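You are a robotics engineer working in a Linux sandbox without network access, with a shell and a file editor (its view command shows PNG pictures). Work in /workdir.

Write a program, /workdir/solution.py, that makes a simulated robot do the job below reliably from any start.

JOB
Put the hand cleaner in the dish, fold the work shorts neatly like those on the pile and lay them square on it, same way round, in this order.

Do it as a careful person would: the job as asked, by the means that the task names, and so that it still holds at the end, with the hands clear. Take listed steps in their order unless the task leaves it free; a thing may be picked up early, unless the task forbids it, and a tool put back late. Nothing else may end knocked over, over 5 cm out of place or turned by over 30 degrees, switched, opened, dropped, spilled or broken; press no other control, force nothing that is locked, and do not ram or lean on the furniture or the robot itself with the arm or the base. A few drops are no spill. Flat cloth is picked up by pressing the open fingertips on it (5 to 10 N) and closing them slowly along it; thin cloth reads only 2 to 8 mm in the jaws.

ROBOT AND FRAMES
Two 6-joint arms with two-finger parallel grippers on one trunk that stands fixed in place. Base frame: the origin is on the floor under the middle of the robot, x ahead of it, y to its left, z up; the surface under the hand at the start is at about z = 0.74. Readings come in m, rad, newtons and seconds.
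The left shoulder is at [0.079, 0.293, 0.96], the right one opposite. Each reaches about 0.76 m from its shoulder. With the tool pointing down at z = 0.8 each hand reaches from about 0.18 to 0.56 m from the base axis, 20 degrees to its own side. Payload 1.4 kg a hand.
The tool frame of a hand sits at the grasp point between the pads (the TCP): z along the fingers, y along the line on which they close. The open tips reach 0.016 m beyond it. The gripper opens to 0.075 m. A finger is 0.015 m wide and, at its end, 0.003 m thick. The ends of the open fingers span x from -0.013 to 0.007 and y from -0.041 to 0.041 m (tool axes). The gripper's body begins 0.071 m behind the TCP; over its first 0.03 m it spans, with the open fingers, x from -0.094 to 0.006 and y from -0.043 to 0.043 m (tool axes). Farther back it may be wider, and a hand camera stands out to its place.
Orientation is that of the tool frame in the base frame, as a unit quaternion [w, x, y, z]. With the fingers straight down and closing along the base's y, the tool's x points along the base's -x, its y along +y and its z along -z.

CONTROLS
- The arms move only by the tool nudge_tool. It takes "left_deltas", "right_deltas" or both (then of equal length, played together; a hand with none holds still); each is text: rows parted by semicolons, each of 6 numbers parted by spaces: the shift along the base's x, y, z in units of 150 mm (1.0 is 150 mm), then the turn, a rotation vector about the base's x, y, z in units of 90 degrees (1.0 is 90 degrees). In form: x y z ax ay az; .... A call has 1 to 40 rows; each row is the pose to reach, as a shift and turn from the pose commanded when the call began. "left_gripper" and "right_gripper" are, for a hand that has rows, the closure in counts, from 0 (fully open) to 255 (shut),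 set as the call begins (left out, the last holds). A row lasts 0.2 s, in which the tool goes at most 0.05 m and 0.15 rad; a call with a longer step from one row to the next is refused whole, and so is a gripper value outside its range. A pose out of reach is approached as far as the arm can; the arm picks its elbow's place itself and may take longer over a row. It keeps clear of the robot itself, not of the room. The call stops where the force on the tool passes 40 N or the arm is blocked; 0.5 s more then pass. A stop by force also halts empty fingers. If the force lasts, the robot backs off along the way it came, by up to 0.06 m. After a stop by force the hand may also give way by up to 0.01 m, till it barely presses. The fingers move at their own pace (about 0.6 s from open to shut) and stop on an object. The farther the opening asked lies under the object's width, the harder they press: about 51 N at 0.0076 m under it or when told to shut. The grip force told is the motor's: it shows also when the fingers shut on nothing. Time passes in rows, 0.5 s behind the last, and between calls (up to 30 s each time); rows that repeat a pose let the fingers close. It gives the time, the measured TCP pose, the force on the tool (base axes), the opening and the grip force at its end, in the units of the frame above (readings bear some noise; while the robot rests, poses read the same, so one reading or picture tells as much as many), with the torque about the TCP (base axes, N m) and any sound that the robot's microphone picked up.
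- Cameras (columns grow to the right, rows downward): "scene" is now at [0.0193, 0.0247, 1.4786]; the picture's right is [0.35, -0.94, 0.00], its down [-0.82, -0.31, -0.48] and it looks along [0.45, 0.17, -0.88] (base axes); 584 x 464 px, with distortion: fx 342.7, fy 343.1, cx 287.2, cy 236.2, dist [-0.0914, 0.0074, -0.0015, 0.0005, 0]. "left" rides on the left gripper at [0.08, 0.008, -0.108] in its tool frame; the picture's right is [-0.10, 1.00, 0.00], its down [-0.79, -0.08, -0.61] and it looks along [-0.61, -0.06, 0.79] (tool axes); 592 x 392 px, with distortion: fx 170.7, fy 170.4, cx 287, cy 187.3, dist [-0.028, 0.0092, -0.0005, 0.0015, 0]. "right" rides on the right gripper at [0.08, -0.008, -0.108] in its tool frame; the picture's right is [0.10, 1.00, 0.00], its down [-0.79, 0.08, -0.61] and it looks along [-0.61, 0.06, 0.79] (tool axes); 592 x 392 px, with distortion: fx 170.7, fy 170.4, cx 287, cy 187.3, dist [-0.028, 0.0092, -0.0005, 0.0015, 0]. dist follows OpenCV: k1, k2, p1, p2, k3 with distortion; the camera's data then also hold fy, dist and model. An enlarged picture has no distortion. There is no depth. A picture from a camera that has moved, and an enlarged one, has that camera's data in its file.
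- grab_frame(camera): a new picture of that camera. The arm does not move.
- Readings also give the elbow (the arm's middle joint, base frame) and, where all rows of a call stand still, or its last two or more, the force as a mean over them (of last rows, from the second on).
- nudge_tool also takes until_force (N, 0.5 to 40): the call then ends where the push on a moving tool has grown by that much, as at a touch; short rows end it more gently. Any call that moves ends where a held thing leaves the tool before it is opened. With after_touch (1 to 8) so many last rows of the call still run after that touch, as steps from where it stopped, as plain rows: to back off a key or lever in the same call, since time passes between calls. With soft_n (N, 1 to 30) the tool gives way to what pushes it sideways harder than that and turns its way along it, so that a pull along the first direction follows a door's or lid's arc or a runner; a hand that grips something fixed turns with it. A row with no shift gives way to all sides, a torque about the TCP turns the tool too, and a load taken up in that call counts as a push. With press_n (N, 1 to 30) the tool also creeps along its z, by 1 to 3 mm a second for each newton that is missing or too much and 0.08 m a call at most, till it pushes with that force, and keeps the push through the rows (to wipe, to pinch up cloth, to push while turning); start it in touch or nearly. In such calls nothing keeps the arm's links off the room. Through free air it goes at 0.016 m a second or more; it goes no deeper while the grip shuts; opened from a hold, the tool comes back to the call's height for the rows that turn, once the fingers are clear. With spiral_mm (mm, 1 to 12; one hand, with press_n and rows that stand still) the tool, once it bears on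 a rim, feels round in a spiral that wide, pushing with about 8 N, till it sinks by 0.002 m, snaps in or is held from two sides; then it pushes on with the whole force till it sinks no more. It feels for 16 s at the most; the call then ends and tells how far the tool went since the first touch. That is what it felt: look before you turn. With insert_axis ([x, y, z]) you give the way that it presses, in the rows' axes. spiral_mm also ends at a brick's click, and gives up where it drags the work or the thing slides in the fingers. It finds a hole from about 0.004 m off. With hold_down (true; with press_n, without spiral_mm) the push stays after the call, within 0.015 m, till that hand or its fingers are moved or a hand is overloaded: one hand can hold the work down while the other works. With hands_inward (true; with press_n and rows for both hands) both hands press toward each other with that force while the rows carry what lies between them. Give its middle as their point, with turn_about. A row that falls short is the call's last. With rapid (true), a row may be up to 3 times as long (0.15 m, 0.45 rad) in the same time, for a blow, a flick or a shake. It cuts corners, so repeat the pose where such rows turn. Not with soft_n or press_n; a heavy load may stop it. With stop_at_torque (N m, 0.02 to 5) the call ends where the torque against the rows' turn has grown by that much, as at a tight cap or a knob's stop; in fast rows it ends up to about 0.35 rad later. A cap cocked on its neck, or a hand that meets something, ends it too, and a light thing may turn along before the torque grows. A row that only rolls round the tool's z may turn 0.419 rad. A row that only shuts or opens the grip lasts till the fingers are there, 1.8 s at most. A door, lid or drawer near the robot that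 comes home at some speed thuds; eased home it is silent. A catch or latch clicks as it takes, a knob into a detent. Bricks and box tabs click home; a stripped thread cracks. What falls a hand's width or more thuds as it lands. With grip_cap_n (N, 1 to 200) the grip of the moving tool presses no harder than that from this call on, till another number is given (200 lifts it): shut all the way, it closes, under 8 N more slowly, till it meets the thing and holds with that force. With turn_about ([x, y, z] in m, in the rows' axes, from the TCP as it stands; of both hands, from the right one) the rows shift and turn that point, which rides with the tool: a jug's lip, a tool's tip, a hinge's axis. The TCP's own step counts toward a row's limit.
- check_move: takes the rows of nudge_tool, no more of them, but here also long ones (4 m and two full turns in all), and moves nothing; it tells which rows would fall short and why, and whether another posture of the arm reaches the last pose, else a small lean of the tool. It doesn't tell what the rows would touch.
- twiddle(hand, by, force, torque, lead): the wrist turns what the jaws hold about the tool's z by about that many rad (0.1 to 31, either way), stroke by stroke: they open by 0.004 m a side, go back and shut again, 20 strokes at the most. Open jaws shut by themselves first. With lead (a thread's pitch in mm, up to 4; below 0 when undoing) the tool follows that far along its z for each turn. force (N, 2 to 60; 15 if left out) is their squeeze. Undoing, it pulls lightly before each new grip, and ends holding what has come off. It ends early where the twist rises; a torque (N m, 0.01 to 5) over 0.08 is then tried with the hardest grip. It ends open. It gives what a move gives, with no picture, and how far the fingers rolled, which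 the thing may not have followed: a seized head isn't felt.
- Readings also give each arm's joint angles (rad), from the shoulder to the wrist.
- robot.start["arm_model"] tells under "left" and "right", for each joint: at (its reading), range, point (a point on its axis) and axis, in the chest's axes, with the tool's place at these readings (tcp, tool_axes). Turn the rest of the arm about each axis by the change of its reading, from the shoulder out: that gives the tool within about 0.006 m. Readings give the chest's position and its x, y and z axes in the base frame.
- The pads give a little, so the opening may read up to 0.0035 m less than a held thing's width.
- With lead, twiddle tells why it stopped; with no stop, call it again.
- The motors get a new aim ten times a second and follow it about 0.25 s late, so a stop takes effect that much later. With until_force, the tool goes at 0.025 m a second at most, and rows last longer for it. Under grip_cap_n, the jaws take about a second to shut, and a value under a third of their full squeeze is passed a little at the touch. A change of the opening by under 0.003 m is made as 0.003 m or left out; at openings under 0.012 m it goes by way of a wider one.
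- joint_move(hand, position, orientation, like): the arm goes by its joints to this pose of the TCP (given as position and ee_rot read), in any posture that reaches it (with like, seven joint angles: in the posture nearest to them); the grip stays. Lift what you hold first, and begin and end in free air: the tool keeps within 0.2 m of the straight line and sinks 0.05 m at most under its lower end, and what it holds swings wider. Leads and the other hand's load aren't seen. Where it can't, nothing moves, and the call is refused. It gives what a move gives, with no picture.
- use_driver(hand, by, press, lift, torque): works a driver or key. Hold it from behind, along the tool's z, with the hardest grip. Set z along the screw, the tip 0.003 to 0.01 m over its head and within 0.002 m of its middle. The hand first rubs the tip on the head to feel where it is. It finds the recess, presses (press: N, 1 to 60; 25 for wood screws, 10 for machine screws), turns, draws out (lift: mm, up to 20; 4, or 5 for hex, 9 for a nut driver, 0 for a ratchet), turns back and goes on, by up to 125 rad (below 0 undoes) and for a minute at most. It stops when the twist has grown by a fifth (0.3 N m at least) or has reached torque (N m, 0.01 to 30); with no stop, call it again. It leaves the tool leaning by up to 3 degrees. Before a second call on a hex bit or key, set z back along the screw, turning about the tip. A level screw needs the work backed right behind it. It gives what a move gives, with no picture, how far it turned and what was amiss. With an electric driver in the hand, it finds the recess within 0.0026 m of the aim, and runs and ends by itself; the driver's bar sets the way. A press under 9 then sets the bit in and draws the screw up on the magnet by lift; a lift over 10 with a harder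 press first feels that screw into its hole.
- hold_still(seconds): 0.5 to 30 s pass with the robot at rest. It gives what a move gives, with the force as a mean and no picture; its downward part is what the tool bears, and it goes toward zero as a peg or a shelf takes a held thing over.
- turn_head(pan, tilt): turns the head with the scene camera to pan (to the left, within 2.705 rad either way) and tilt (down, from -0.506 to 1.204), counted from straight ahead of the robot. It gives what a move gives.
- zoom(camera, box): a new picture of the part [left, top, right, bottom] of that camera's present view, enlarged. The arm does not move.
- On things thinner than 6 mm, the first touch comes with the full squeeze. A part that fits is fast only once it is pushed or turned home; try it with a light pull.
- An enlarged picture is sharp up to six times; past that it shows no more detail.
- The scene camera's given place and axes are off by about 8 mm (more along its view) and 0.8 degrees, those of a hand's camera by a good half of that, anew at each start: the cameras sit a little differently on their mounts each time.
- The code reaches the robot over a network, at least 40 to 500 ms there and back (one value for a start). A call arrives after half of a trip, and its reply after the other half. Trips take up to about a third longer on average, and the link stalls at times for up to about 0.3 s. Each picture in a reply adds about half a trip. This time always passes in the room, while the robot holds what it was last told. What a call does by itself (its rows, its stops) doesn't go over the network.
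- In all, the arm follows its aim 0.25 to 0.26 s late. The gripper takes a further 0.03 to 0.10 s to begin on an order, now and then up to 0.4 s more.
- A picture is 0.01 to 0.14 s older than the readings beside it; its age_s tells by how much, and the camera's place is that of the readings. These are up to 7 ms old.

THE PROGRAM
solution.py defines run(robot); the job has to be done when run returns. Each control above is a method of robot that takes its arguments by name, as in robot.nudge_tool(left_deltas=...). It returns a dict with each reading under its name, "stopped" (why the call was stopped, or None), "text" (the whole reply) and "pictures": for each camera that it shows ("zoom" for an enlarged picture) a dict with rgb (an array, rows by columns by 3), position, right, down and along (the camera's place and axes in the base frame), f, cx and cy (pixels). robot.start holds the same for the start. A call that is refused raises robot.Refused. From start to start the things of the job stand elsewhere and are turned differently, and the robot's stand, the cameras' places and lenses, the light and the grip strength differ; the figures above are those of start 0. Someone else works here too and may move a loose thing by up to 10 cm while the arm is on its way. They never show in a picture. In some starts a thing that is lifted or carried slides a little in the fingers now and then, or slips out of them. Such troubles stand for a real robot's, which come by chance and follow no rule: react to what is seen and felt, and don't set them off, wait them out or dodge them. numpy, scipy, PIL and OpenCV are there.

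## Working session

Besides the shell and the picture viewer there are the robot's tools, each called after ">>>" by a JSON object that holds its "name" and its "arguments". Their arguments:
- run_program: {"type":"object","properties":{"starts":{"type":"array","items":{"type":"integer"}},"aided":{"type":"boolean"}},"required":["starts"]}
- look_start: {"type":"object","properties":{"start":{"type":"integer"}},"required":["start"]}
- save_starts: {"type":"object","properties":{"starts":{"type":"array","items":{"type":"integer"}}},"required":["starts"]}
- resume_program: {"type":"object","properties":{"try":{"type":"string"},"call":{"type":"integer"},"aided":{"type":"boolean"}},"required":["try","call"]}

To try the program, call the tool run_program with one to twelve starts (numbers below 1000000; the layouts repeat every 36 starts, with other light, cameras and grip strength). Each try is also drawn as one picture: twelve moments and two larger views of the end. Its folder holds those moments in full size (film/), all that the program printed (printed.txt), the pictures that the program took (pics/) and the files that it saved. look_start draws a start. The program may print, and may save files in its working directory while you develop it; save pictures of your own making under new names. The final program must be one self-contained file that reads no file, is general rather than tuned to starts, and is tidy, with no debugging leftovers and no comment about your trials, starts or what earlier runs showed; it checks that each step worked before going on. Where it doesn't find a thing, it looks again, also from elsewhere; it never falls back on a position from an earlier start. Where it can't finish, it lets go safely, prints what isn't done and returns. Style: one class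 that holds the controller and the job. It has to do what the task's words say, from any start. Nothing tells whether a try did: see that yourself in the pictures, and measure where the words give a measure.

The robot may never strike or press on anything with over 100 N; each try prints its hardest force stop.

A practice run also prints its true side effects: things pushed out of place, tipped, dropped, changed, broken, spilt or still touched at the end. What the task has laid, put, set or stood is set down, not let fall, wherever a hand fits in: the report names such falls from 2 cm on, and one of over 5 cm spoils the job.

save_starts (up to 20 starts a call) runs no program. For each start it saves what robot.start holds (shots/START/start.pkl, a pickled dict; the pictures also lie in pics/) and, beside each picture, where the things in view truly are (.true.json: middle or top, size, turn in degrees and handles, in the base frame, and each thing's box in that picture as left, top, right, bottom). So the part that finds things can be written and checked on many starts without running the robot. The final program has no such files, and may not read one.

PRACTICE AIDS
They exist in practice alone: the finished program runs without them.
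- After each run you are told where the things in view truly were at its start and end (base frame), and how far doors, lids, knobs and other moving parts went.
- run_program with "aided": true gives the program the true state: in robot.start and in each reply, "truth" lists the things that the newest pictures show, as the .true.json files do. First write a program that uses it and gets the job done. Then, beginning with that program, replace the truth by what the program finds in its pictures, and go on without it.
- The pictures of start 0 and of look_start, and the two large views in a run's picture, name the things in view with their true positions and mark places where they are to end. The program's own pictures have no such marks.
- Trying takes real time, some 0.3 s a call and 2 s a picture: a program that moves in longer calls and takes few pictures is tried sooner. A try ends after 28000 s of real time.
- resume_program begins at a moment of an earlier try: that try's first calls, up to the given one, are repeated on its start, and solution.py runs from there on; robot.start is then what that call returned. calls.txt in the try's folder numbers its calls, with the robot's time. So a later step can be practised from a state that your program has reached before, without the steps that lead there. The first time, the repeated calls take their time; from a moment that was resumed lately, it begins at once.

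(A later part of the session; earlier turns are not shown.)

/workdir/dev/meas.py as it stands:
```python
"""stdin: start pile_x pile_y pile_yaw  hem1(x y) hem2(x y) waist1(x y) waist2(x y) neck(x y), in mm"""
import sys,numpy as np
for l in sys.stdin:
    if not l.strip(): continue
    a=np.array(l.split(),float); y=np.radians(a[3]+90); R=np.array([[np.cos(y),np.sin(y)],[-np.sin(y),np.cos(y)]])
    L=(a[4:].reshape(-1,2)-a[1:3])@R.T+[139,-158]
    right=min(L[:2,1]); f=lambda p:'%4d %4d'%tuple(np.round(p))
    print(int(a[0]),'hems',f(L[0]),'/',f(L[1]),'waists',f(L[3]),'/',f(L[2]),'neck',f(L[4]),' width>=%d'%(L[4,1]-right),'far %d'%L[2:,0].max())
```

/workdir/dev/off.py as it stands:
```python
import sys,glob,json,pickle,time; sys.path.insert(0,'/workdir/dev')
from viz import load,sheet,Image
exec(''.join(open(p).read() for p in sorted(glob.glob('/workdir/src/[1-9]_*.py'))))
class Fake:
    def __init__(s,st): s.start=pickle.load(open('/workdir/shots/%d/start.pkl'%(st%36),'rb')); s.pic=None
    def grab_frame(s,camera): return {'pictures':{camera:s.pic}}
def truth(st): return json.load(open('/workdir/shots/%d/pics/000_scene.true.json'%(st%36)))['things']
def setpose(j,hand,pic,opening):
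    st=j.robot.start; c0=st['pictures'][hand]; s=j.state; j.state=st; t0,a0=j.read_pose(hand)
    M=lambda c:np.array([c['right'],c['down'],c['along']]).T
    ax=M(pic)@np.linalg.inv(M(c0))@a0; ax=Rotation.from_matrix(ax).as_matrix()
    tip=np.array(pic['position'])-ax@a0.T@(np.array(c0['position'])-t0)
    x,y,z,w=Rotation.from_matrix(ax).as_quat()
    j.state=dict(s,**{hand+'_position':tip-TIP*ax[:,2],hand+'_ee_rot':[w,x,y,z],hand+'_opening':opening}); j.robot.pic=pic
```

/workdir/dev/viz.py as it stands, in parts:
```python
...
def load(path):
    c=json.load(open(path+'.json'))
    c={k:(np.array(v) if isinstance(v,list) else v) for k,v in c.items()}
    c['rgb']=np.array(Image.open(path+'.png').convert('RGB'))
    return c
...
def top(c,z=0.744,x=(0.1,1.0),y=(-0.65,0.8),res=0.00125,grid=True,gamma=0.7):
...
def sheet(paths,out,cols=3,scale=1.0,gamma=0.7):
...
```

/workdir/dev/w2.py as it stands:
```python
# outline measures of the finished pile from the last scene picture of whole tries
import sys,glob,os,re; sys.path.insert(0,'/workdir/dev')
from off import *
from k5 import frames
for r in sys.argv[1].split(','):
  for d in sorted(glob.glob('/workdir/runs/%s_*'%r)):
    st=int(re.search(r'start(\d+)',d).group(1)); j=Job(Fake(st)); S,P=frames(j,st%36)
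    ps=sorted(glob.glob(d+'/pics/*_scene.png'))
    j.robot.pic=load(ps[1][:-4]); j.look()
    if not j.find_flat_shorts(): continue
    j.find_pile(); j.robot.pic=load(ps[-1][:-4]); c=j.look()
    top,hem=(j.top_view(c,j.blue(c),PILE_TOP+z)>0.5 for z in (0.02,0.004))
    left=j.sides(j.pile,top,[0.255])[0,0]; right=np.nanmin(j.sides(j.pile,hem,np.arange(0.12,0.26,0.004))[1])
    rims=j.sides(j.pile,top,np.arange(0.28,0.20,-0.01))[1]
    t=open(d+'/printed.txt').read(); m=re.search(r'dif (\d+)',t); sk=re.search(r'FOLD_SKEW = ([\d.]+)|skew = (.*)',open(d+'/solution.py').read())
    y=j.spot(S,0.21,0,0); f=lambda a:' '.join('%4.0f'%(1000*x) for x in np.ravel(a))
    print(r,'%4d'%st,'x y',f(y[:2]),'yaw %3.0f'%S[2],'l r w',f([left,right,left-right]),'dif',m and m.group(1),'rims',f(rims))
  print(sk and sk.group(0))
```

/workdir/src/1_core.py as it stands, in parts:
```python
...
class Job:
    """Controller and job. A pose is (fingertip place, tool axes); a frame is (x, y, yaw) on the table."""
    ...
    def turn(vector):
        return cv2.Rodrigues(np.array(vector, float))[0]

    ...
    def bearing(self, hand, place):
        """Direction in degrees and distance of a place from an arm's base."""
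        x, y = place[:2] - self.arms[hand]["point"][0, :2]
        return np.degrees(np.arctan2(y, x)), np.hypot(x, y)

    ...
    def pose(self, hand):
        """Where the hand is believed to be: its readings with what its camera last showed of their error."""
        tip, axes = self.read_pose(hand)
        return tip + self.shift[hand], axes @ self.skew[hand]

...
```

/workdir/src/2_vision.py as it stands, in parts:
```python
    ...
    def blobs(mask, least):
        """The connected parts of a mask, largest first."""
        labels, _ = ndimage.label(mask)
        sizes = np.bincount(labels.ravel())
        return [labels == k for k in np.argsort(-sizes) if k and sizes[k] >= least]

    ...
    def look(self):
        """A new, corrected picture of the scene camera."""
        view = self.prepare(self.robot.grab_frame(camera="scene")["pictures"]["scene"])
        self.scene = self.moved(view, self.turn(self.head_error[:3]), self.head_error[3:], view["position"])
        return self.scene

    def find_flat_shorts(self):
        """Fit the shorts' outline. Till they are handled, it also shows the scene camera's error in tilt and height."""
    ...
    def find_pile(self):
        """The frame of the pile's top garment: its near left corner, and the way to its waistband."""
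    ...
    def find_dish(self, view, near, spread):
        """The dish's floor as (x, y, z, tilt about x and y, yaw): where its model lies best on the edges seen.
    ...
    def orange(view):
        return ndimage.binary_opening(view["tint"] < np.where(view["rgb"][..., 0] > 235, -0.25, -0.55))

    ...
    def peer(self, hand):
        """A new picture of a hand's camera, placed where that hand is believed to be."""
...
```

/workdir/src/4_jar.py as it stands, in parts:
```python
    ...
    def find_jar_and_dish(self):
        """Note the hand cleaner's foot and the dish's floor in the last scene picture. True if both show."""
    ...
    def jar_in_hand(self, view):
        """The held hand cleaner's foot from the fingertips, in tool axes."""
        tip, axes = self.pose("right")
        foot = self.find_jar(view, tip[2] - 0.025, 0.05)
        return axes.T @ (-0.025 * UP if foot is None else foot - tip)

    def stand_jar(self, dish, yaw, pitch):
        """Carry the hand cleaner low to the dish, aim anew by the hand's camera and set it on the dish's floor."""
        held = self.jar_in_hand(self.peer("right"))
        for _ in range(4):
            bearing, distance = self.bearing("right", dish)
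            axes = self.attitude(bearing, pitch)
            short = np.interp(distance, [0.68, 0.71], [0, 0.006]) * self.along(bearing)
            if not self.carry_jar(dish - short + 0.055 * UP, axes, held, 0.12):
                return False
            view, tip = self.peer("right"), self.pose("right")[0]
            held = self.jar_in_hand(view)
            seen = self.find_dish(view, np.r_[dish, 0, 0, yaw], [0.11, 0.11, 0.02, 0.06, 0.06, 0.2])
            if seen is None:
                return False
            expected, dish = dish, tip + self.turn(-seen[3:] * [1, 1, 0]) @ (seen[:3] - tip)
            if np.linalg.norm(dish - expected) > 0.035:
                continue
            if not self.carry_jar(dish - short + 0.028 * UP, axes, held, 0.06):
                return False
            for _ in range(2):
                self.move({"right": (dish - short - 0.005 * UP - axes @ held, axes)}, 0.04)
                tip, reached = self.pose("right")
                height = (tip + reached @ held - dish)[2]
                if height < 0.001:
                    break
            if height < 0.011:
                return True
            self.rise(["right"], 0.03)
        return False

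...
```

```bash
cd /workdir/dev; cat > u3.py <<'EOF'
from off import *
import re
st=1045
d='/workdir/runs/157_start%d/pics/'%st
j=Job(Fake(st)); j.robot.pic=load(d+'004_scene'); j.look(); j.find_flat_shorts(); j.find_pile(); j.find_jar_and_dish()
ims=[]
for n in ('025','055','084'):
    p=load(d+n+'_right'); setpose(j,'right',p,0.05); v=j.peer('right'); tip,ax=j.pose('right')
    print(n,{k:p[k] for k in ('age_s',) if k in p})
    for sp in ([0.11,0.11,0.02,0.06,0.06,0.2],[0.06,0.06,0.04,0.15,0.15,0.2],[0.11,0.11,0.035,0.12,0.12,0.2]):
        s=j.find_dish(v,np.r_[j.dish[:3],0,0,j.dish[5]],sp)
        print('  ',None if s is None else (s.round(3),(tip + j.turn(-s[3:] * [1, 1, 0]) @ (s[:3] - tip)).round(3)))
d='/workdir/runs/157_start1038/pics/'
for n in ('137','149'):
    c=load(d+n+'_scene'); ims.append(top(c,0.79,(0.12,0.58),(-0.52,-0.04),0.0008,False))
print(sorted(p.split('/')[-1] for p in glob.glob('/workdir/runs/129_start1012/pics/*_right.png')))
sheet(ims,'/workdir/pics/a.png',2,1)
EOF
python u3.py; cut -d' ' -f1,2,4 ../runs/129_start1012/calls.txt | head -52 | tr '\n' ';'
```

```text
025 {'age_s': 0.047}
   None
   (array([ 0.722, -0.104,  0.772, -0.027, -0.112,  2.112]), array([ 0.717, -0.103,  0.776]))
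   (array([ 0.722, -0.105,  0.773, -0.025, -0.112,  2.108]), array([ 0.716, -0.103,  0.776]))
055 {'age_s': 0.052}
   None
   (array([ 0.728, -0.103,  0.781, -0.011, -0.14 ,  5.274]), array([ 0.722, -0.103,  0.785]))
   None
084 {'age_s': 0.057}
   (array([ 0.715, -0.108,  0.755, -0.029, -0.052,  5.264]), array([ 0.712, -0.106,  0.757]))
   (array([ 0.715, -0.108,  0.755, -0.031, -0.057,  2.122]), array([ 0.712, -0.106,  0.758]))
   (array([ 0.716, -0.107,  0.755, -0.023, -0.059,  5.27 ]), array([ 0.712, -0.106,  0.757]))
1 3.3 nudge_tool;2 4.4 turn_head;3 4.5 grab_frame;4 7.3 nudge_tool;5 7.4 check_move;6 8.9 nudge_tool;7 9.0 grab_frame;8 10.3 nudge_tool;9 11.2 nudge_tool;10 11.2 grab_frame;11 12.8 nudge_tool;12 12.9 grab_frame;13 14.3 nudge_tool;14 15.3 nudge_tool;15 15.4 grab_frame;16 16.9 nudge_tool;17 18.3 nudge_tool;18 19.6 nudge_tool;19 19.7 grab_frame;20 21.6 nudge_tool;21 23.2 nudge_tool;22 24.0 nudge_tool;23 25.4 nudge_tool;24 26.9 nudge_tool;25 31.0 nudge_tool;26 32.0 turn_head;27 32.1 grab_frame;28 36.9 nudge_tool;29 37.0 grab_frame;30 38.3 nudge_tool;31 44.0 nudge_tool;32 44.1 grab_frame;33 44.2 grab_frame;34 45.5 nudge_tool;35 50.2 nudge_tool;36 53.6 nudge_tool;37 53.7 grab_frame;38 53.8 grab_frame;39 54.9 nudge_tool;40 55.7 nudge_tool;41 56.5 nudge_tool;42 57.3 nudge_tool;43 58.7 nudge_tool;44 59.9 nudge_tool;45 61.4 nudge_tool;46 62.4 nudge_tool;47 63.3 nudge_tool;48 64.7 nudge_tool;49 65.9 nudge_tool;50 69.9 nudge_tool;51 71.0 turn_head;52 71.0 grab_frame;Traceback (most recent call last):
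  File "/workdir/dev/u3.py", line 15, in <module>
    c=load(d+n+'_scene'); ims.append(top(c,0.79,(0.12,0.58),(-0.52,-0.04),0.0008,False))
                                     ^^^
NameError: name 'top' is not defined. Did you mean: 'tip'?
```

View /workdir/pics/a.png

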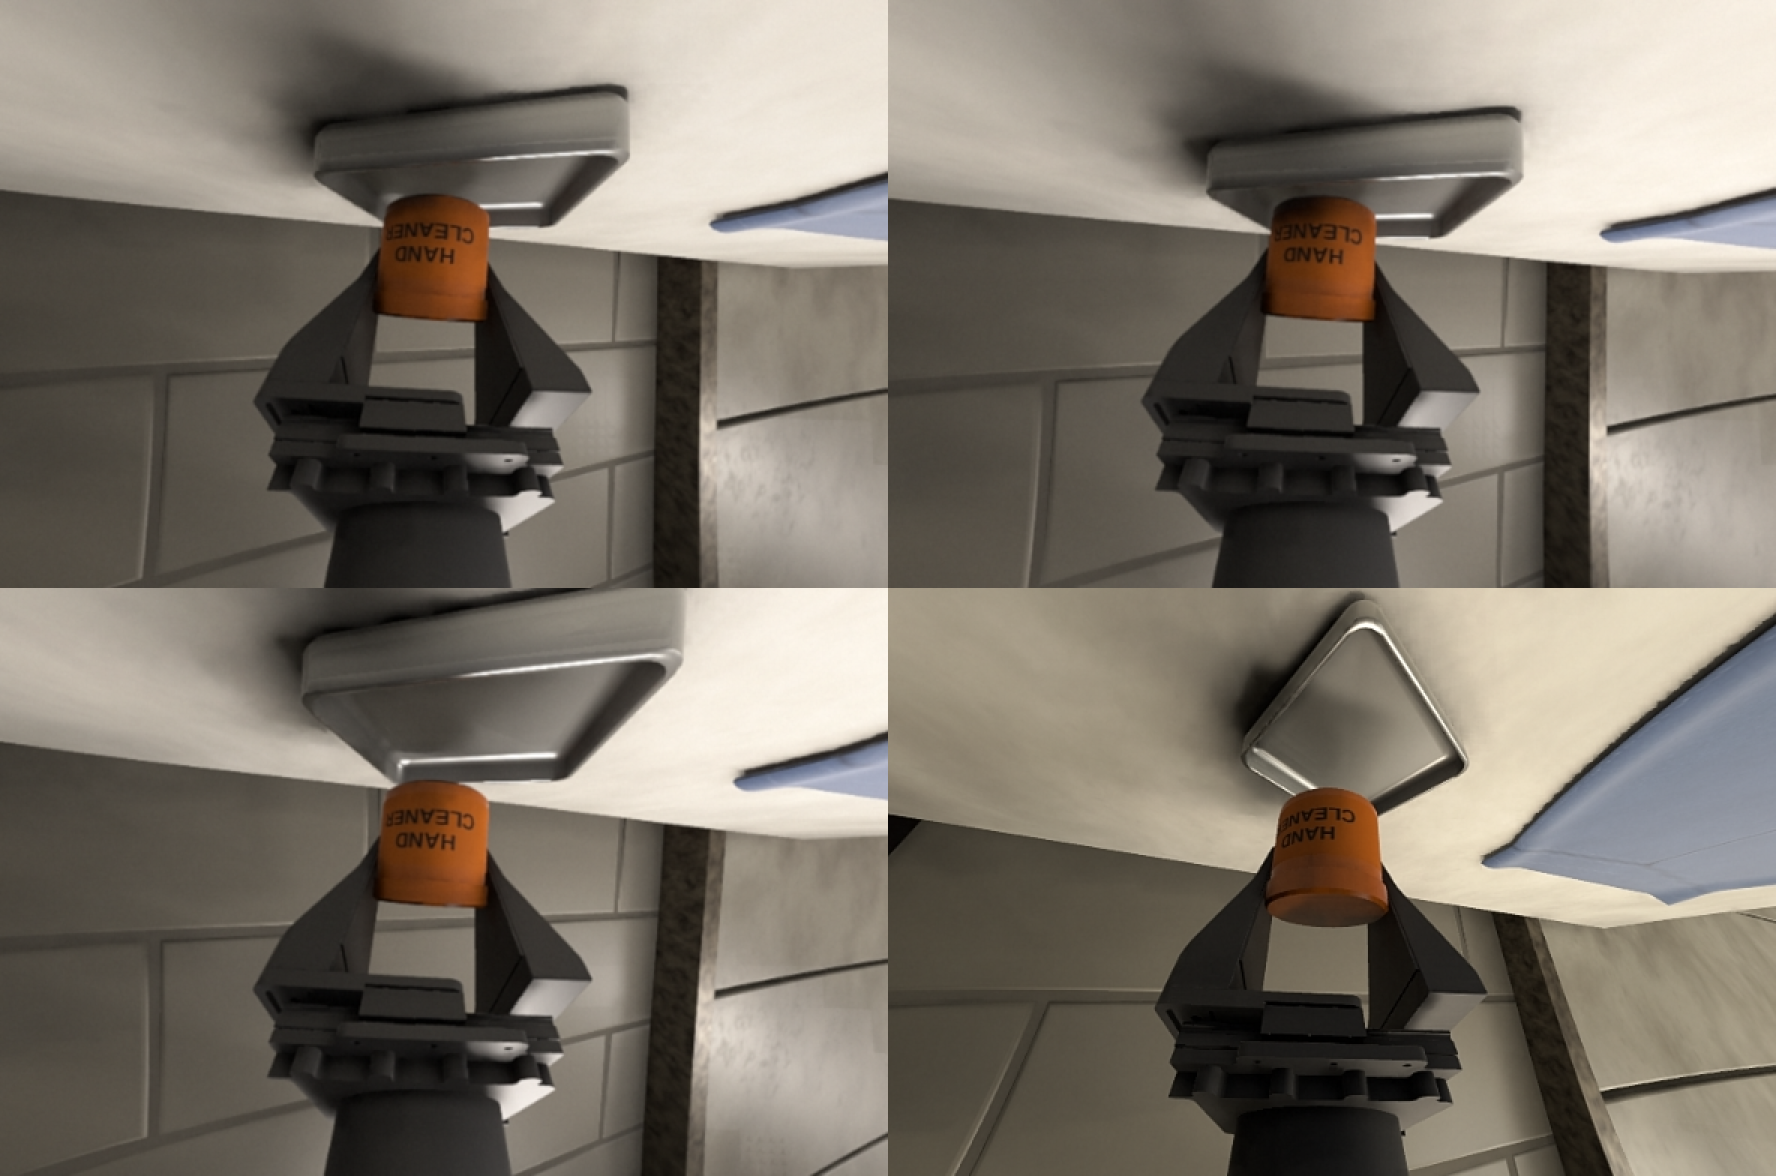

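```bash
cd /workdir/dev; cat > u4.py <<'EOF'
from off import *
import re,os
from multiprocessing import Pool
def one(d):
    st=int(re.search(r'start(\d+)',d).group(1)); out=[]
    T=[t for t in truth(st) if t['name']=='dish']
    if not T: return out
    j=Job(Fake(st)); ps=sorted(glob.glob(d+'/pics/*_scene.png'))
    if len(ps)<3: return out
    j.robot.pic=load(ps[1][:-4]); j.look()
    if not (j.find_flat_shorts() and j.find_pile() and j.find_jar_and_dish()): return out
    for f in sorted(glob.glob(d+'/pics/*_right.json'))[1:]:
        p=load(f[:-5]); pos=p['position']
        if np.linalg.norm(pos[:2]-j.dish[:2])>0.17 or not 0.79<pos[2]<0.91: continue
        setpose(j,'right',p,0.05); v=j.peer('right'); tip,ax=j.pose('right'); B=j.blobs(j.orange(v),60)
        if not (B and B[0].sum()>2500 and np.argwhere(B[0]).mean(0)[0]>130): continue
        r=[]
        for sp in ([0.11,0.11,0.02,0.06,0.06,0.2],[0.06,0.06,0.04,0.15,0.15,0.2]):
            s=j.find_dish(v,np.r_[j.dish[:3],0,0,j.dish[5]],sp)
            r.append(None if s is None else np.r_[(tip + j.turn(-s[3:] * [1, 1, 0]) @ (s[:3] - tip)-j.dish[:3])*1000,np.degrees(s[3:5])].round().astype(int).tolist())
        out.append((f.split('/')[3],f.split('/')[-1][:3],round(j.bearing('right',j.dish)[1],3),round(np.degrees(np.arcsin(-ax[2,0]))),r))
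    return out
if __name__=='__main__':
    ds=[d for r in sys.argv[1].split(',') for d in sorted(glob.glob('/workdir/runs/%s_*'%r))]
    with Pool(4) as P: R=sum(P.map(one,ds),[])
    for r in sorted(R,key=lambda r:r[2]): print(*r)
EOF
nproc; time OMP_NUM_THREADS=1 python u4.py 129,156,157; cat > u3.py <<'EOF'
from off import *
from viz import top
d='/workdir/runs/157_start1038/pics/'
sheet([top(load(d+n+'_scene'),0.79,(0.12,0.58),(-0.52,-0.04),0.0008,False) for n in ('137','149')],'/workdir/pics/a.png',2,1)
EOF
python u3.py
```

```text
2
156_start1029 028 0.507 25 [[13, 9, -3, 5, -1], [13, 7, -5, 6, -3]]
129_start1013 020 0.54 27 [[-9, 2, -4, 1, 2], [-9, 1, -5, 2, 2]]
157_start1040 023 0.545 28 [[6, 9, -8, 0, 1], [6, 10, -8, -1, 1]]
157_start1038 022 0.546 28 [[-2, 20, 6, 0, 0], [-4, 20, 5, 0, -2]]
129_start1023 024 0.557 30 [[-19, 3, -4, 1, 1], [-18, 3, -6, 1, 2]]
129_start1022 020 0.565 31 [[-6, 21, 3, 0, 2], [-6, 21, 2, 0, 2]]
156_start1034 020 0.57 31 [[-18, -12, -17, 2, 3], [-15, -14, -18, 3, 4]]
129_start1015 023 0.575 32 [[-5, -6, -23, 2, 5], [-1, -10, -24, 3, 6]]
156_start1025 021 0.575 32 [[-3, 23, -4, -1, 0], [-3, 23, -3, -1, 1]]
157_start1036 022 0.588 34 [[-7, -2, -6, 2, 0], [-8, -2, -6, 3, -1]]
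156_start1026 023 0.594 35 [[-11, 7, -5, 2, 0], [-10, 7, -6, 3, 1]]
156_start1028 022 0.596 35 [[-13, -10, -29, -3, 3], [-6, -12, -26, -3, 7]]
129_start1021 020 0.597 34 [[-17, -2, 9, 2, -3], [-18, -3, 9, 3, -5]]
156_start1024 024 0.606 36 [[-16, -7, -12, -1, 4], [-16, -8, -12, -1, 5]]
157_start1039 026 0.606 36 [[-8, -5, -11, 2, 2], [-5, -7, -11, 3, 3]]
157_start1041 022 0.617 38 [[-19, 2, -1, -1, 3], [-19, 1, -1, 0, 3]]
157_start1042 022 0.622 40 [[-21, -13, -2, -2, 1], [-19, -12, -3, -3, 1]]
157_start1037 024 0.624 40 [[3, -6, -12, -2, 3], [4, -5, -12, -2, 3]]
129_start1016 020 0.625 40 [[-7, 6, 15, 1, -4], [-10, 6, 14, 2, -9]]
129_start1020 025 0.631 42 [[-7, 6, 3, 0, -2], [-8, 5, 2, 1, -4]]
157_start1044 020 0.632 42 [[-8, 1, -1, 0, 1], [-8, 0, -1, 1, 1]]
157_start1047 021 0.637 43 [[6, 13, 5, 0, 1], [6, 13, 5, 0, 1]]
156_start1030 029 0.64 44 [[-35, -12, 5, 3, -3], [-34, -13, 4, 4, -4]]
156_start1032 026 0.647 45 [[-6, 5, -13, 0, 4], [-6, 5, -12, 0, 4]]
156_start1031 028 0.662 48 [[-6, 6, -15, 1, 4], [-6, 6, -15, 0, 4]]
129_start1012 021 0.664 48 [[-10, -10, 8, 2, -1], [-9, -10, 7, 2, 0]]
129_start1019 022 0.667 50 [[-7, 15, 10, 0, 0], [-7, 15, 10, 0, 0]]
129_start1018 024 0.668 49 [[-17, 7, -3, 1, 1], [-17, 7, -4, 1, 1]]
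129_start1014 022 0.672 50 [[-2, 10, -3, 1, 0], [-2, 9, -4, 1, 1]]
156_start1033 024 0.677 51 [[5, 13, -5, 1, 1], [6, 12, -5, 1, 1]]
156_start1035 023 0.678 51 [[-7, -15, 0, 0, 1], [-6, -16, -1, 0, 1]]
156_start1027 025 0.682 52 [[-34, -11, -1, -2, -1], [-31, -2, -3, -5, -1]]
157_start1046 022 0.683 53 [[-9, 1, 5, -1, 0], [-9, 1, 5, 0, 0]]
129_start1017 026 0.693 54 [[-11, -6, -6, -2, 0], [-11, -6, -6, -2, 0]]
157_start1045 025 0.71 58 [None, [-26, 2, 31, -2, -6]]
157_start1045 055 0.71 59 [None, [-21, 2, 41, -1, -8]]
157_start1045 084 0.71 59 [[-30, -1, 13, -2, -3], [-31, -1, 14, -2, -3]]
157_start1043 022 0.721 59 [[-15, 6, -8, -2, 0], [-16, 7, -8, -2, -1]]
real	0m47.900s
user	1m18.770s
sys	0m10.617s
```

View /workdir/pics/a.png

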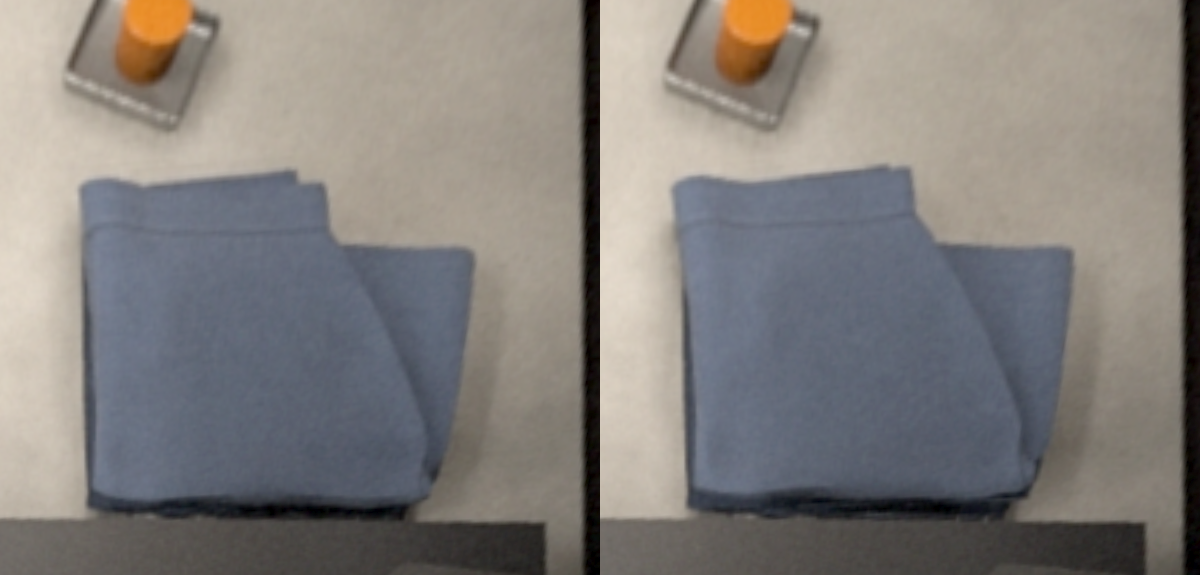

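```bash
cd /workdir; python - <<'EOF'
p='src/4_jar.py'; s=open(p).read()
old='''            view, tip = self.peer("right"), self.pose("right")[0]
            held = self.jar_in_hand(view)
            seen = self.find_dish(view, np.r_[dish, 0, 0, yaw], [0.11, 0.11, 0.02, 0.06, 0.06, 0.2])
            if seen is None:
                return False
            expected, dish = dish, tip + self.turn(-seen[3:] * [1, 1, 0]) @ (seen[:3] - tip)
            if np.linalg.norm(dish - expected) > 0.035:
'''
new='''            view = self.peer("right")
            held, expected, dish = self.jar_in_hand(view), dish, self.dish_under_hand(view, dish, yaw)
            if dish is None:
                return False
            if np.linalg.norm(dish - expected) > 0.035:
'''
assert old in s; s=s.replace(old,new)
old='''    def stand_jar(self, dish, yaw, pitch):
'''
new='''    def dish_under_hand(self, view, near, yaw):
        """The dish's floor as the hand's camera shows it, or None. The dish may be moved, or the wrist may droop."""
        tip = self.pose("right")[0]
        for spread in ([0.11, 0.11, 0.02, 0.06, 0.06, 0.2], [0.06, 0.06, 0.04, 0.15, 0.15, 0.2]):
            seen = self.find_dish(view, np.r_[near, 0, 0, yaw], spread)
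            if seen is not None:
                return tip + self.turn(-seen[3:] * [1, 1, 0]) @ (seen[:3] - tip)
        return None

    def stand_jar(self, dish, yaw, pitch):
'''
assert old in s; s=s.replace(old,new); open(p,'w').write(s)
EOF
cat src/*.py > solution.py; python -m py_compile solution.py && echo ok; awk 'length>120' solution.py; diff <(cat dev/src_157/*.py) solution.py
```

```text
ok
999a1000,1008
>     def dish_under_hand(self, view, near, yaw):
>         """The dish's floor as the hand's camera shows it, or None. The dish may be moved, or the wrist may droop."""
>         tip = self.pose("right")[0]
>         for spread in ([0.11, 0.11, 0.02, 0.06, 0.06, 0.2], [0.06, 0.06, 0.04, 0.15, 0.15, 0.2]):
>             seen = self.find_dish(view, np.r_[near, 0, 0, yaw], spread)
>             if seen is not None:
>                 return tip + self.turn(-seen[3:] * [1, 1, 0]) @ (seen[:3] - tip)
>         return None
> 
1009,1012c1018,1020
<             view, tip = self.peer("right"), self.pose("right")[0]
<             held = self.jar_in_hand(view)
<             seen = self.find_dish(view, np.r_[dish, 0, 0, yaw], [0.11, 0.11, 0.02, 0.06, 0.06, 0.2])
<             if seen is None:
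---
>             view = self.peer("right")
>             held, expected, dish = self.jar_in_hand(view), dish, self.dish_under_hand(view, dish, yaw)
>             if dish is None:
1014d1021
<             expected, dish = dish, tip + self.turn(-seen[3:] * [1, 1, 0]) @ (seen[:3] - tip)
```

>>> {"name": "run_program", "arguments": {"starts": [1045]}}

```text
start 1045: the program ran to its end; ended at 185 s after 115 calls; force stops 0; side effects: none; picture: runs/158_start1045/film.png
truly, at the start (base frame, m): hand cleaner middle [0.359, -0.243, 0.798], turned -92.0 degrees; blue work shorts middle [0.468, 0.29, 0.743], its own corners (two of the hem, then the upper outer ends) [[0.214, 0.594, 0.746], [0.247, -0.039, 0.746], [0.72, 0.104, 0.747], [0.699, 0.497, 0.751]], the middle of its top edge [0.71, 0.302, 0.742], 100% lying open; folded blue shorts middle [0.362, -0.287, 0.764], turned -90.0 degrees; folded blue shorts middle [0.342, -0.288, 0.748], turned -93.0 degrees
truly, at the end (base frame, m): hand cleaner middle [0.719, -0.108, 0.77], turned -62.0 degrees; dish top [0.721, -0.102, 0.744], turned -60.0 degrees; blue work shorts middle [0.355, -0.254, 0.781], its own corners (two of the hem, then the upper outer ends) [[0.418, -0.429, 0.773], [0.439, -0.421, 0.778], [0.5, -0.325, 0.774], [0.484, -0.331, 0.788]], the middle of its top edge [0.508, -0.14, 0.795], 31% lying open; folded blue shorts middle [0.362, -0.287, 0.764], turned -90.0 degrees; folded blue shorts middle [0.342, -0.288, 0.748], turned -93.0 degrees
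Done.
```

```bash
cd /workdir; cp -r src dev/src_158
```

```text
(no output)
```

>>> {"name": "run_program", "arguments": {"starts": [1048,1049,1050,1051,1052,1053,1054,1055,1056,1057,1058,1059]}}

```text
start 1048: the program ran to its end; ended at 159 s after 104 calls; force stops 0; side effects: none; picture: runs/159_start1048/film.png
truly, at the start (base frame, m): hand cleaner middle [0.425, -0.208, 0.798], turned -90.0 degrees; dish top [0.695, -0.128, 0.744], turned -79.0 degrees; blue work shorts middle [0.515, 0.355, 0.743], its own corners (two of the hem, then the upper outer ends) [[0.258, 0.657, 0.746], [0.297, 0.024, 0.746], [0.768, 0.172, 0.747], [0.744, 0.564, 0.751]], the middle of its top edge [0.757, 0.37, 0.742], 100% lying open; folded blue shorts middle [0.429, -0.252, 0.764], turned -89.0 degrees; folded blue shorts middle [0.409, -0.255, 0.748], turned -92.0 degrees; dish middle [0.695, -0.128, 0.75], turned -79.0 degrees
truly, at the end (base frame, m): hand cleaner middle [0.7, -0.13, 0.77], turned -85.0 degrees; dish top [0.695, -0.128, 0.744], turned -79.0 degrees; blue work shorts middle [0.434, -0.228, 0.782], its own corners (two of the hem, then the upper outer ends) [[0.524, -0.364, 0.758], [0.53, -0.39, 0.76], [0.578, -0.286, 0.769], [0.552, -0.294, 0.794]], the middle of its top edge [0.565, -0.102, 0.792], 29% lying open; folded blue shorts middle [0.429, -0.252, 0.764], turned -89.0 degrees; folded blue shorts middle [0.409, -0.255, 0.748], turned -92.0 degrees
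Done.

start 1049: the program ran to its end; ended at 139 s after 103 calls; force stops 0; side effects: none; picture: runs/159_start1049/film.png
truly, at the start (base frame, m): hand cleaner middle [0.306, -0.27, 0.798], turned -90.0 degrees; dish top [0.568, -0.177, 0.744], turned -89.0 degrees; blue work shorts middle [0.46, 0.252, 0.743], its own corners (two of the hem, then the upper outer ends) [[0.182, 0.534, 0.747], [0.267, -0.095, 0.746], [0.726, 0.088, 0.747], [0.673, 0.477, 0.751]], the middle of its top edge [0.7, 0.284, 0.742], 100% lying open; folded blue shorts middle [0.31, -0.314, 0.764], turned -89.0 degrees; folded blue shorts middle [0.29, -0.317, 0.748], turned -92.0 degrees; dish middle [0.568, -0.177, 0.75], turned -89.0 degrees
truly, at the end (base frame, m): hand cleaner middle [0.565, -0.176, 0.77], turned -35.0 degrees; dish top [0.568, -0.177, 0.744], turned -89.0 degrees; blue work shorts middle [0.298, -0.296, 0.781], its own corners (two of the hem, then the upper outer ends) [[0.354, -0.486, 0.764], [0.367, -0.476, 0.778], [0.454, -0.328, 0.775], [0.438, -0.36, 0.783]], the middle of its top edge [0.439, -0.164, 0.795], 32% lying open; folded blue shorts middle [0.31, -0.314, 0.764], turned -89.0 degrees
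Done.

start 1050: the program ran to its end; ended at 166 s after 115 calls; force stops 0; side effects: none; picture: runs/159_start1050/film.png
truly, at the start (base frame, m): hand cleaner middle [0.358, -0.275, 0.798], turned -92.0 degrees; dish top [0.709, -0.159, 0.744], turned -124.0 degrees; blue work shorts middle [0.468, 0.24, 0.743], its own corners (two of the hem, then the upper outer ends) [[0.214, 0.544, 0.746], [0.247, -0.089, 0.746], [0.72, 0.054, 0.747], [0.699, 0.447, 0.751]], the middle of its top edge [0.71, 0.252, 0.742], 100% lying open; folded blue shorts middle [0.361, -0.319, 0.764], turned -90.0 degrees; folded blue shorts middle [0.341, -0.32, 0.748], turned -93.0 degrees; dish middle [0.709, -0.159, 0.75], turned -124.0 degrees
truly, at the end (base frame, m): hand cleaner middle [0.707, -0.16, 0.77], turned -56.0 degrees; dish top [0.709, -0.159, 0.744], turned -124.0 degrees; blue work shorts middle [0.351, -0.293, 0.781], its own corners (two of the hem, then the upper outer ends) [[0.415, -0.47, 0.772], [0.438, -0.455, 0.773], [0.498, -0.364, 0.775], [0.488, -0.358, 0.79]], the middle of its top edge [0.503, -0.172, 0.792], 31% lying open; folded blue shorts middle [0.361, -0.319, 0.764], turned -90.0 degrees
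Done.

start 1051: the program ran to its end; ended at 155 s after 113 calls; force stops 0; side effects: none; picture: runs/159_start1051/film.png
truly, at the start (base frame, m): hand cleaner middle [0.321, -0.297, 0.798], turned -94.0 degrees; dish top [0.625, -0.252, 0.744], turned -127.0 degrees; blue work shorts middle [0.418, 0.19, 0.743], its own corners (two of the hem, then the upper outer ends) [[0.164, 0.494, 0.746], [0.197, -0.139, 0.746], [0.67, 0.004, 0.747], [0.649, 0.397, 0.751]], the middle of its top edge [0.66, 0.202, 0.742], 100% lying open; folded blue shorts middle [0.322, -0.341, 0.764], turned -93.0 degrees; folded blue shorts middle [0.302, -0.339, 0.748], turned -95.0 degrees; dish middle [0.625, -0.252, 0.75], turned -127.0 degrees
truly, at the end (base frame, m): hand cleaner middle [0.616, -0.255, 0.77], turned -49.0 degrees; dish top [0.625, -0.252, 0.744], turned -127.0 degrees; blue work shorts middle [0.316, -0.313, 0.781], its own corners (two of the hem, then the upper outer ends) [[0.364, -0.511, 0.775], [0.39, -0.493, 0.773], [0.459, -0.372, 0.773], [0.451, -0.372, 0.796]], the middle of its top edge [0.461, -0.181, 0.787], 32% lying open
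Done.

start 1052: the program ran to its end; ended at 169 s after 106 calls; force stops 0; side effects: none; picture: runs/159_start1052/film.png
truly, at the start (base frame, m): hand cleaner middle [0.371, -0.239, 0.798], turned -90.0 degrees; dish top [0.637, -0.09, 0.744], turned -113.0 degrees; blue work shorts middle [0.468, 0.24, 0.743], its own corners (two of the hem, then the upper outer ends) [[0.214, 0.544, 0.746], [0.247, -0.089, 0.746], [0.72, 0.054, 0.747], [0.699, 0.447, 0.751]], the middle of its top edge [0.71, 0.252, 0.742], 100% lying open; folded blue shorts middle [0.375, -0.283, 0.764], turned -89.0 degrees; folded blue shorts middle [0.355, -0.286, 0.748], turned -92.0 degrees; dish middle [0.637, -0.09, 0.75], turned -113.0 degrees
truly, at the end (base frame, m): hand cleaner middle [0.638, -0.089, 0.77], turned -55.0 degrees; dish top [0.637, -0.09, 0.744], turned -113.0 degrees; blue work shorts middle [0.367, -0.251, 0.781], its own corners (two of the hem, then the upper outer ends) [[0.424, -0.429, 0.773], [0.449, -0.423, 0.776], [0.505, -0.326, 0.775], [0.502, -0.32, 0.793]], the middle of its top edge [0.521, -0.132, 0.788], 31% lying open; folded blue shorts middle [0.375, -0.283, 0.764], turned -89.0 degrees; folded blue shorts middle [0.355, -0.286, 0.748], turned -92.0 degrees
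Done.

start 1053: the program ran to its end; ended at 167 s after 115 calls; force stops 0; side effects: none; picture: runs/159_start1053/film.png
truly, at the start (base frame, m): hand cleaner middle [0.378, -0.232, 0.798], turned -94.0 degrees; dish top [0.697, -0.051, 0.744], turned -79.0 degrees; blue work shorts middle [0.468, 0.29, 0.743], its own corners (two of the hem, then the upper outer ends) [[0.214, 0.594, 0.746], [0.247, -0.039, 0.746], [0.72, 0.104, 0.747], [0.699, 0.497, 0.751]], the middle of its top edge [0.71, 0.302, 0.742], 100% lying open; folded blue shorts middle [0.378, -0.276, 0.764], turned -93.0 degrees; folded blue shorts middle [0.358, -0.273, 0.748], turned -96.0 degrees
truly, at the end (base frame, m): hand cleaner middle [0.696, -0.055, 0.77], turned -69.0 degrees; dish top [0.697, -0.051, 0.744], turned -79.0 degrees; blue work shorts middle [0.36, -0.25, 0.781], its own corners (two of the hem, then the upper outer ends) [[0.402, -0.419, 0.773], [0.419, -0.431, 0.792], [0.51, -0.312, 0.776], [0.5, -0.313, 0.796]], the middle of its top edge [0.517, -0.122, 0.79], 31% lying open; folded blue shorts middle [0.378, -0.276, 0.764], turned -93.0 degrees
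Done.

start 1054: the program ran to its end; ended at 156 s after 113 calls; force stops 0; side effects: none; picture: runs/159_start1054/film.png
truly, at the start (base frame, m): hand cleaner middle [0.42, -0.219, 0.798], turned -90.0 degrees; dish top [0.686, -0.098, 0.744], turned -111.0 degrees; blue work shorts middle [0.514, 0.341, 0.743], its own corners (two of the hem, then the upper outer ends) [[0.253, 0.639, 0.746], [0.301, 0.006, 0.746], [0.77, 0.161, 0.747], [0.74, 0.553, 0.751]], the middle of its top edge [0.755, 0.359, 0.742], 100% lying open; folded blue shorts middle [0.423, -0.263, 0.764], turned -89.0 degrees; folded blue shorts middle [0.404, -0.266, 0.748], turned -92.0 degrees; dish middle [0.686, -0.098, 0.75], turned -111.0 degrees
truly, at the end (base frame, m): hand cleaner middle [0.69, -0.102, 0.77], turned -83.0 degrees; dish top [0.686, -0.098, 0.744], turned -111.0 degrees; blue work shorts middle [0.411, -0.238, 0.781], its own corners (two of the hem, then the upper outer ends) [[0.456, -0.424, 0.771], [0.479, -0.416, 0.776], [0.568, -0.286, 0.774], [0.55, -0.298, 0.791]], the middle of its top edge [0.556, -0.103, 0.792], 32% lying open
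Done.

start 1055: the program ran to its end; ended at 160 s after 109 calls; force stops 0; side effects: none; picture: runs/159_start1055/film.png
truly, at the start (base frame, m): hand cleaner middle [0.426, -0.227, 0.798], turned -89.0 degrees; dish top [0.699, -0.101, 0.744], turned -59.0 degrees; blue work shorts middle [0.518, 0.24, 0.743], its own corners (two of the hem, then the upper outer ends) [[0.264, 0.544, 0.746], [0.297, -0.089, 0.746], [0.77, 0.054, 0.747], [0.749, 0.446, 0.751]], the middle of its top edge [0.76, 0.252, 0.742], 100% lying open; folded blue shorts middle [0.43, -0.271, 0.764], turned -88.0 degrees; folded blue shorts middle [0.411, -0.273, 0.748], turned -91.0 degrees; dish middle [0.699, -0.101, 0.75], turned -59.0 degrees
truly, at the end (base frame, m): hand cleaner middle [0.696, -0.102, 0.77], turned -84.0 degrees; dish top [0.699, -0.101, 0.744], turned -59.0 degrees; blue work shorts middle [0.428, -0.242, 0.781], its own corners (two of the hem, then the upper outer ends) [[0.517, -0.401, 0.771], [0.529, -0.402, 0.784], [0.576, -0.305, 0.773], [0.563, -0.304, 0.791]], the middle of its top edge [0.572, -0.115, 0.793], 30% lying open; folded blue shorts middle [0.43, -0.271, 0.764], turned -88.0 degrees
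Done.

start 1056: the program ran to its end; ended at 162 s after 114 calls; force stops 0; side effects: none; picture: runs/159_start1056/film.png
truly, at the start (base frame, m): hand cleaner middle [0.377, -0.214, 0.798], turned -88.0 degrees; dish top [0.677, -0.19, 0.744], turned -127.0 degrees; blue work shorts middle [0.494, 0.339, 0.743], its own corners (two of the hem, then the upper outer ends) [[0.239, 0.642, 0.747], [0.275, 0.009, 0.747], [0.747, 0.155, 0.747], [0.724, 0.547, 0.751]], the middle of its top edge [0.736, 0.353, 0.742], 100% lying open; folded blue shorts middle [0.382, -0.257, 0.764], turned -87.0 degrees; folded blue shorts middle [0.363, -0.259, 0.748], turned -90.0 degrees
truly, at the end (base frame, m): hand cleaner middle [0.677, -0.194, 0.77], turned -75.0 degrees; dish top [0.677, -0.19, 0.744], turned -127.0 degrees; blue work shorts middle [0.374, -0.229, 0.781], its own corners (two of the hem, then the upper outer ends) [[0.445, -0.405, 0.772], [0.458, -0.407, 0.782], [0.525, -0.283, 0.776], [0.517, -0.275, 0.791]], the middle of its top edge [0.51, -0.088, 0.784], 30% lying open; folded blue shorts middle [0.382, -0.257, 0.764], turned -87.0 degrees
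Done.

start 1057: the program ran to its end; ended at 147 s after 108 calls; force stops 0; side effects: none; picture: runs/159_start1057/film.png
truly, at the start (base frame, m): hand cleaner middle [0.322, -0.238, 0.798], turned -92.0 degrees; dish top [0.591, -0.059, 0.744], turned -109.0 degrees; blue work shorts middle [0.427, 0.344, 0.743], its own corners (two of the hem, then the upper outer ends) [[0.161, 0.638, 0.746], [0.22, 0.006, 0.746], [0.686, 0.169, 0.747], [0.649, 0.56, 0.751]], the middle of its top edge [0.668, 0.366, 0.742], 100% lying open; folded blue shorts middle [0.325, -0.281, 0.764], turned -91.0 degrees; folded blue shorts middle [0.305, -0.282, 0.748], turned -94.0 degrees; dish middle [0.591, -0.059, 0.75], turned -109.0 degrees
truly, at the end (base frame, m): hand cleaner middle [0.593, -0.061, 0.77], turned -34.0 degrees; dish top [0.591, -0.059, 0.744], turned -109.0 degrees; blue work shorts middle [0.313, -0.255, 0.781], its own corners (two of the hem, then the upper outer ends) [[0.37, -0.434, 0.773], [0.382, -0.429, 0.785], [0.449, -0.329, 0.775], [0.445, -0.334, 0.791]], the middle of its top edge [0.47, -0.144, 0.79], 30% lying open; folded blue shorts middle [0.325, -0.281, 0.764], turned -91.0 degrees
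Done.

start 1058: the program ran to its end; ended at 159 s after 114 calls; force stops 0; side effects: none; picture: runs/159_start1058/film.png
truly, at the start (base frame, m): hand cleaner middle [0.362, -0.232, 0.798], turned -88.0 degrees; blue work shorts middle [0.468, 0.24, 0.743], its own corners (two of the hem, then the upper outer ends) [[0.214, 0.544, 0.746], [0.247, -0.089, 0.746], [0.72, 0.054, 0.747], [0.699, 0.447, 0.751]], the middle of its top edge [0.71, 0.252, 0.742], 100% lying open; folded blue shorts middle [0.368, -0.275, 0.764], turned -86.0 degrees; folded blue shorts middle [0.349, -0.277, 0.748], turned -89.0 degrees; dish middle [0.601, -0.198, 0.75], turned -88.0 degrees
truly, at the end (base frame, m): hand cleaner middle [0.604, -0.196, 0.77], turned -49.0 degrees; dish top [0.601, -0.198, 0.744], turned -88.0 degrees; blue work shorts middle [0.359, -0.253, 0.781], its own corners (two of the hem, then the upper outer ends) [[0.41, -0.432, 0.769], [0.43, -0.436, 0.774], [0.513, -0.299, 0.774], [0.5, -0.297, 0.795]], the middle of its top edge [0.498, -0.11, 0.791], 31% lying open; folded blue shorts middle [0.368, -0.275, 0.764], turned -86.0 degrees
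Done.

start 1059: the program ran to its end; ended at 170 s after 103 calls; force stops 0; side effects: none; picture: runs/159_start1059/film.png
truly, at the start (base frame, m): hand cleaner middle [0.321, -0.339, 0.798], turned -92.0 degrees; dish top [0.6, -0.253, 0.744], turned -65.0 degrees; blue work shorts middle [0.418, 0.19, 0.743], its own corners (two of the hem, then the upper outer ends) [[0.164, 0.494, 0.746], [0.197, -0.139, 0.746], [0.67, 0.004, 0.747], [0.649, 0.397, 0.751]], the middle of its top edge [0.66, 0.202, 0.742], 100% lying open; folded blue shorts middle [0.323, -0.383, 0.764], turned -91.0 degrees; folded blue shorts middle [0.303, -0.383, 0.748], turned -94.0 degrees; dish middle [0.6, -0.253, 0.75], turned -65.0 degrees
truly, at the end (base frame, m): hand cleaner middle [0.601, -0.248, 0.77], turned -34.0 degrees; dish top [0.6, -0.253, 0.744], turned -65.0 degrees; blue work shorts middle [0.307, -0.36, 0.781], its own corners (two of the hem, then the upper outer ends) [[0.365, -0.534, 0.773], [0.388, -0.535, 0.782], [0.451, -0.427, 0.776], [0.448, -0.419, 0.796]], the middle of its top edge [0.458, -0.23, 0.783], 31% lying open; folded blue shorts middle [0.323, -0.383, 0.764], turned -91.0 degrees
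Done.
```

```bash
cd /workdir/dev; python meas.py <<EOF
1045 362 -287 -90 418 -429 439 -421 500 -325 484 -331 508 -140
1048 429 -252 -89 524 -364 530 -390 578 -286 552 -294 565 -102
1049 310 -314 -89 354 -486 367 -476 454 -328 438 -360 439 -164
1050 361 -319 -90 415 -470 438 -455 498 -364 488 -358 503 -172
1051 322 -341 -93 364 -511 390 -493 459 -372 451 -372 461 -181
1052 375 -283 -89 424 -429 449 -423 505 -326 502 -320 521 -132
1053 378 -276 -93 402 -419 419 -431 510 -312 500 -313 517 -122
1054 423 -263 -89 456 -424 479 -416 568 -286 550 -298 556 -103
1055 430 -271 -88 517 -401 529 -402 576 -305 563 -304 572 -115
1056 382 -257 -87 445 -405 458 -407 525 -283 517 -275 510 -88
1057 325 -281 -91 370 -434 382 -429 449 -329 445 -334 470 -144
1058 368 -275 -86 410 -432 430 -436 513 -299 500 -297 498 -110
1059 323 -383 -91 365 -534 388 -535 451 -427 448 -419 458 -230
EOF
python w2.py 159 | cut -c1-70; python fin.py 159
```

```text
1045 hems  195 -300 /  216 -292 waists  261 -202 /  277 -196 neck  285  -11  width>=289 far 285
1048 hems  232 -272 /  238 -298 waists  261 -202 /  287 -195 neck  278  -10  width>=287 far 287
1049 hems  180 -331 /  193 -321 waists  266 -206 /  283 -175 neck  271  -10  width>=320 far 282
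1050 hems  193 -309 /  216 -294 waists  266 -197 /  276 -203 neck  281  -11  width>=298 far 281
1051 hems  190 -326 /  215 -306 waists  269 -182 /  277 -182 neck  269    9  width>=334 far 277
1052 hems  185 -305 /  211 -299 waists  265 -197 /  268 -203 neck  288  -10  width>=295 far 287
1053 hems  170 -300 /  188 -311 waists  263 -189 /  273 -187 neck  270    3  width>=313 far 272
1054 hems  169 -320 /  192 -312 waists  265 -195 /  284 -184 neck  275    0  width>=319 far 283
1055 hems  221 -291 /  233 -292 waists  271 -196 /  284 -197 neck  286   -7  width>=285 far 286
1056 hems  194 -309 /  207 -312 waists  273 -183 /  280 -191 neck  276    4  width>=315 far 280
1057 hems  187 -310 /  199 -305 waists  260 -209 /  264 -204 neck  282  -18  width>=291 far 281
1058 hems  170 -318 /  190 -323 waists  269 -189 /  282 -192 neck  280   -2  width>=320 far 281
1059 hems  184 -308 /  207 -309 waists  265 -192 /  268 -200 neck  271   -3  width>=306 far 271
159 1048 x y  488  352 yaw   3 l r w   -2 -302  300 dif None rims  -42
159 1049 x y  433  247 yaw   8 l r w    4 -324  328 dif None rims  nan
159 1050 x y  440  238 yaw   3 l r w   -2 -310  308 dif None rims  -44
159 1051 x y  390  188 yaw   3 l r w    8 -324  332 dif None rims  nan
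159 1052 x y  440  238 yaw   3 l r w   -0 -304  304 dif None rims  -46
159 1053 x y  440  288 yaw   3 l r w    2 -320  322 dif None rims  nan
159 1054 x y  486  338 yaw   4 l r w    4 -322  326 dif None rims  nan
159 1055 x y  490  237 yaw   3 l r w   -2 -298  296 dif None rims  -46
159 1056 x y  467  337 yaw   3 l r w   -0 -312  312 dif None rims  nan
159 1057 x y  400  340 yaw   5 l r w   -0 -308  308 dif None rims  -40
159 1058 x y  440  238 yaw   3 l r w    4 -320  324 dif None rims  -32
159 1059 x y  390  188 yaw   3 l r w    2 -316  318 dif None rims  nan
FOLD_SKEW = 0.0038
```

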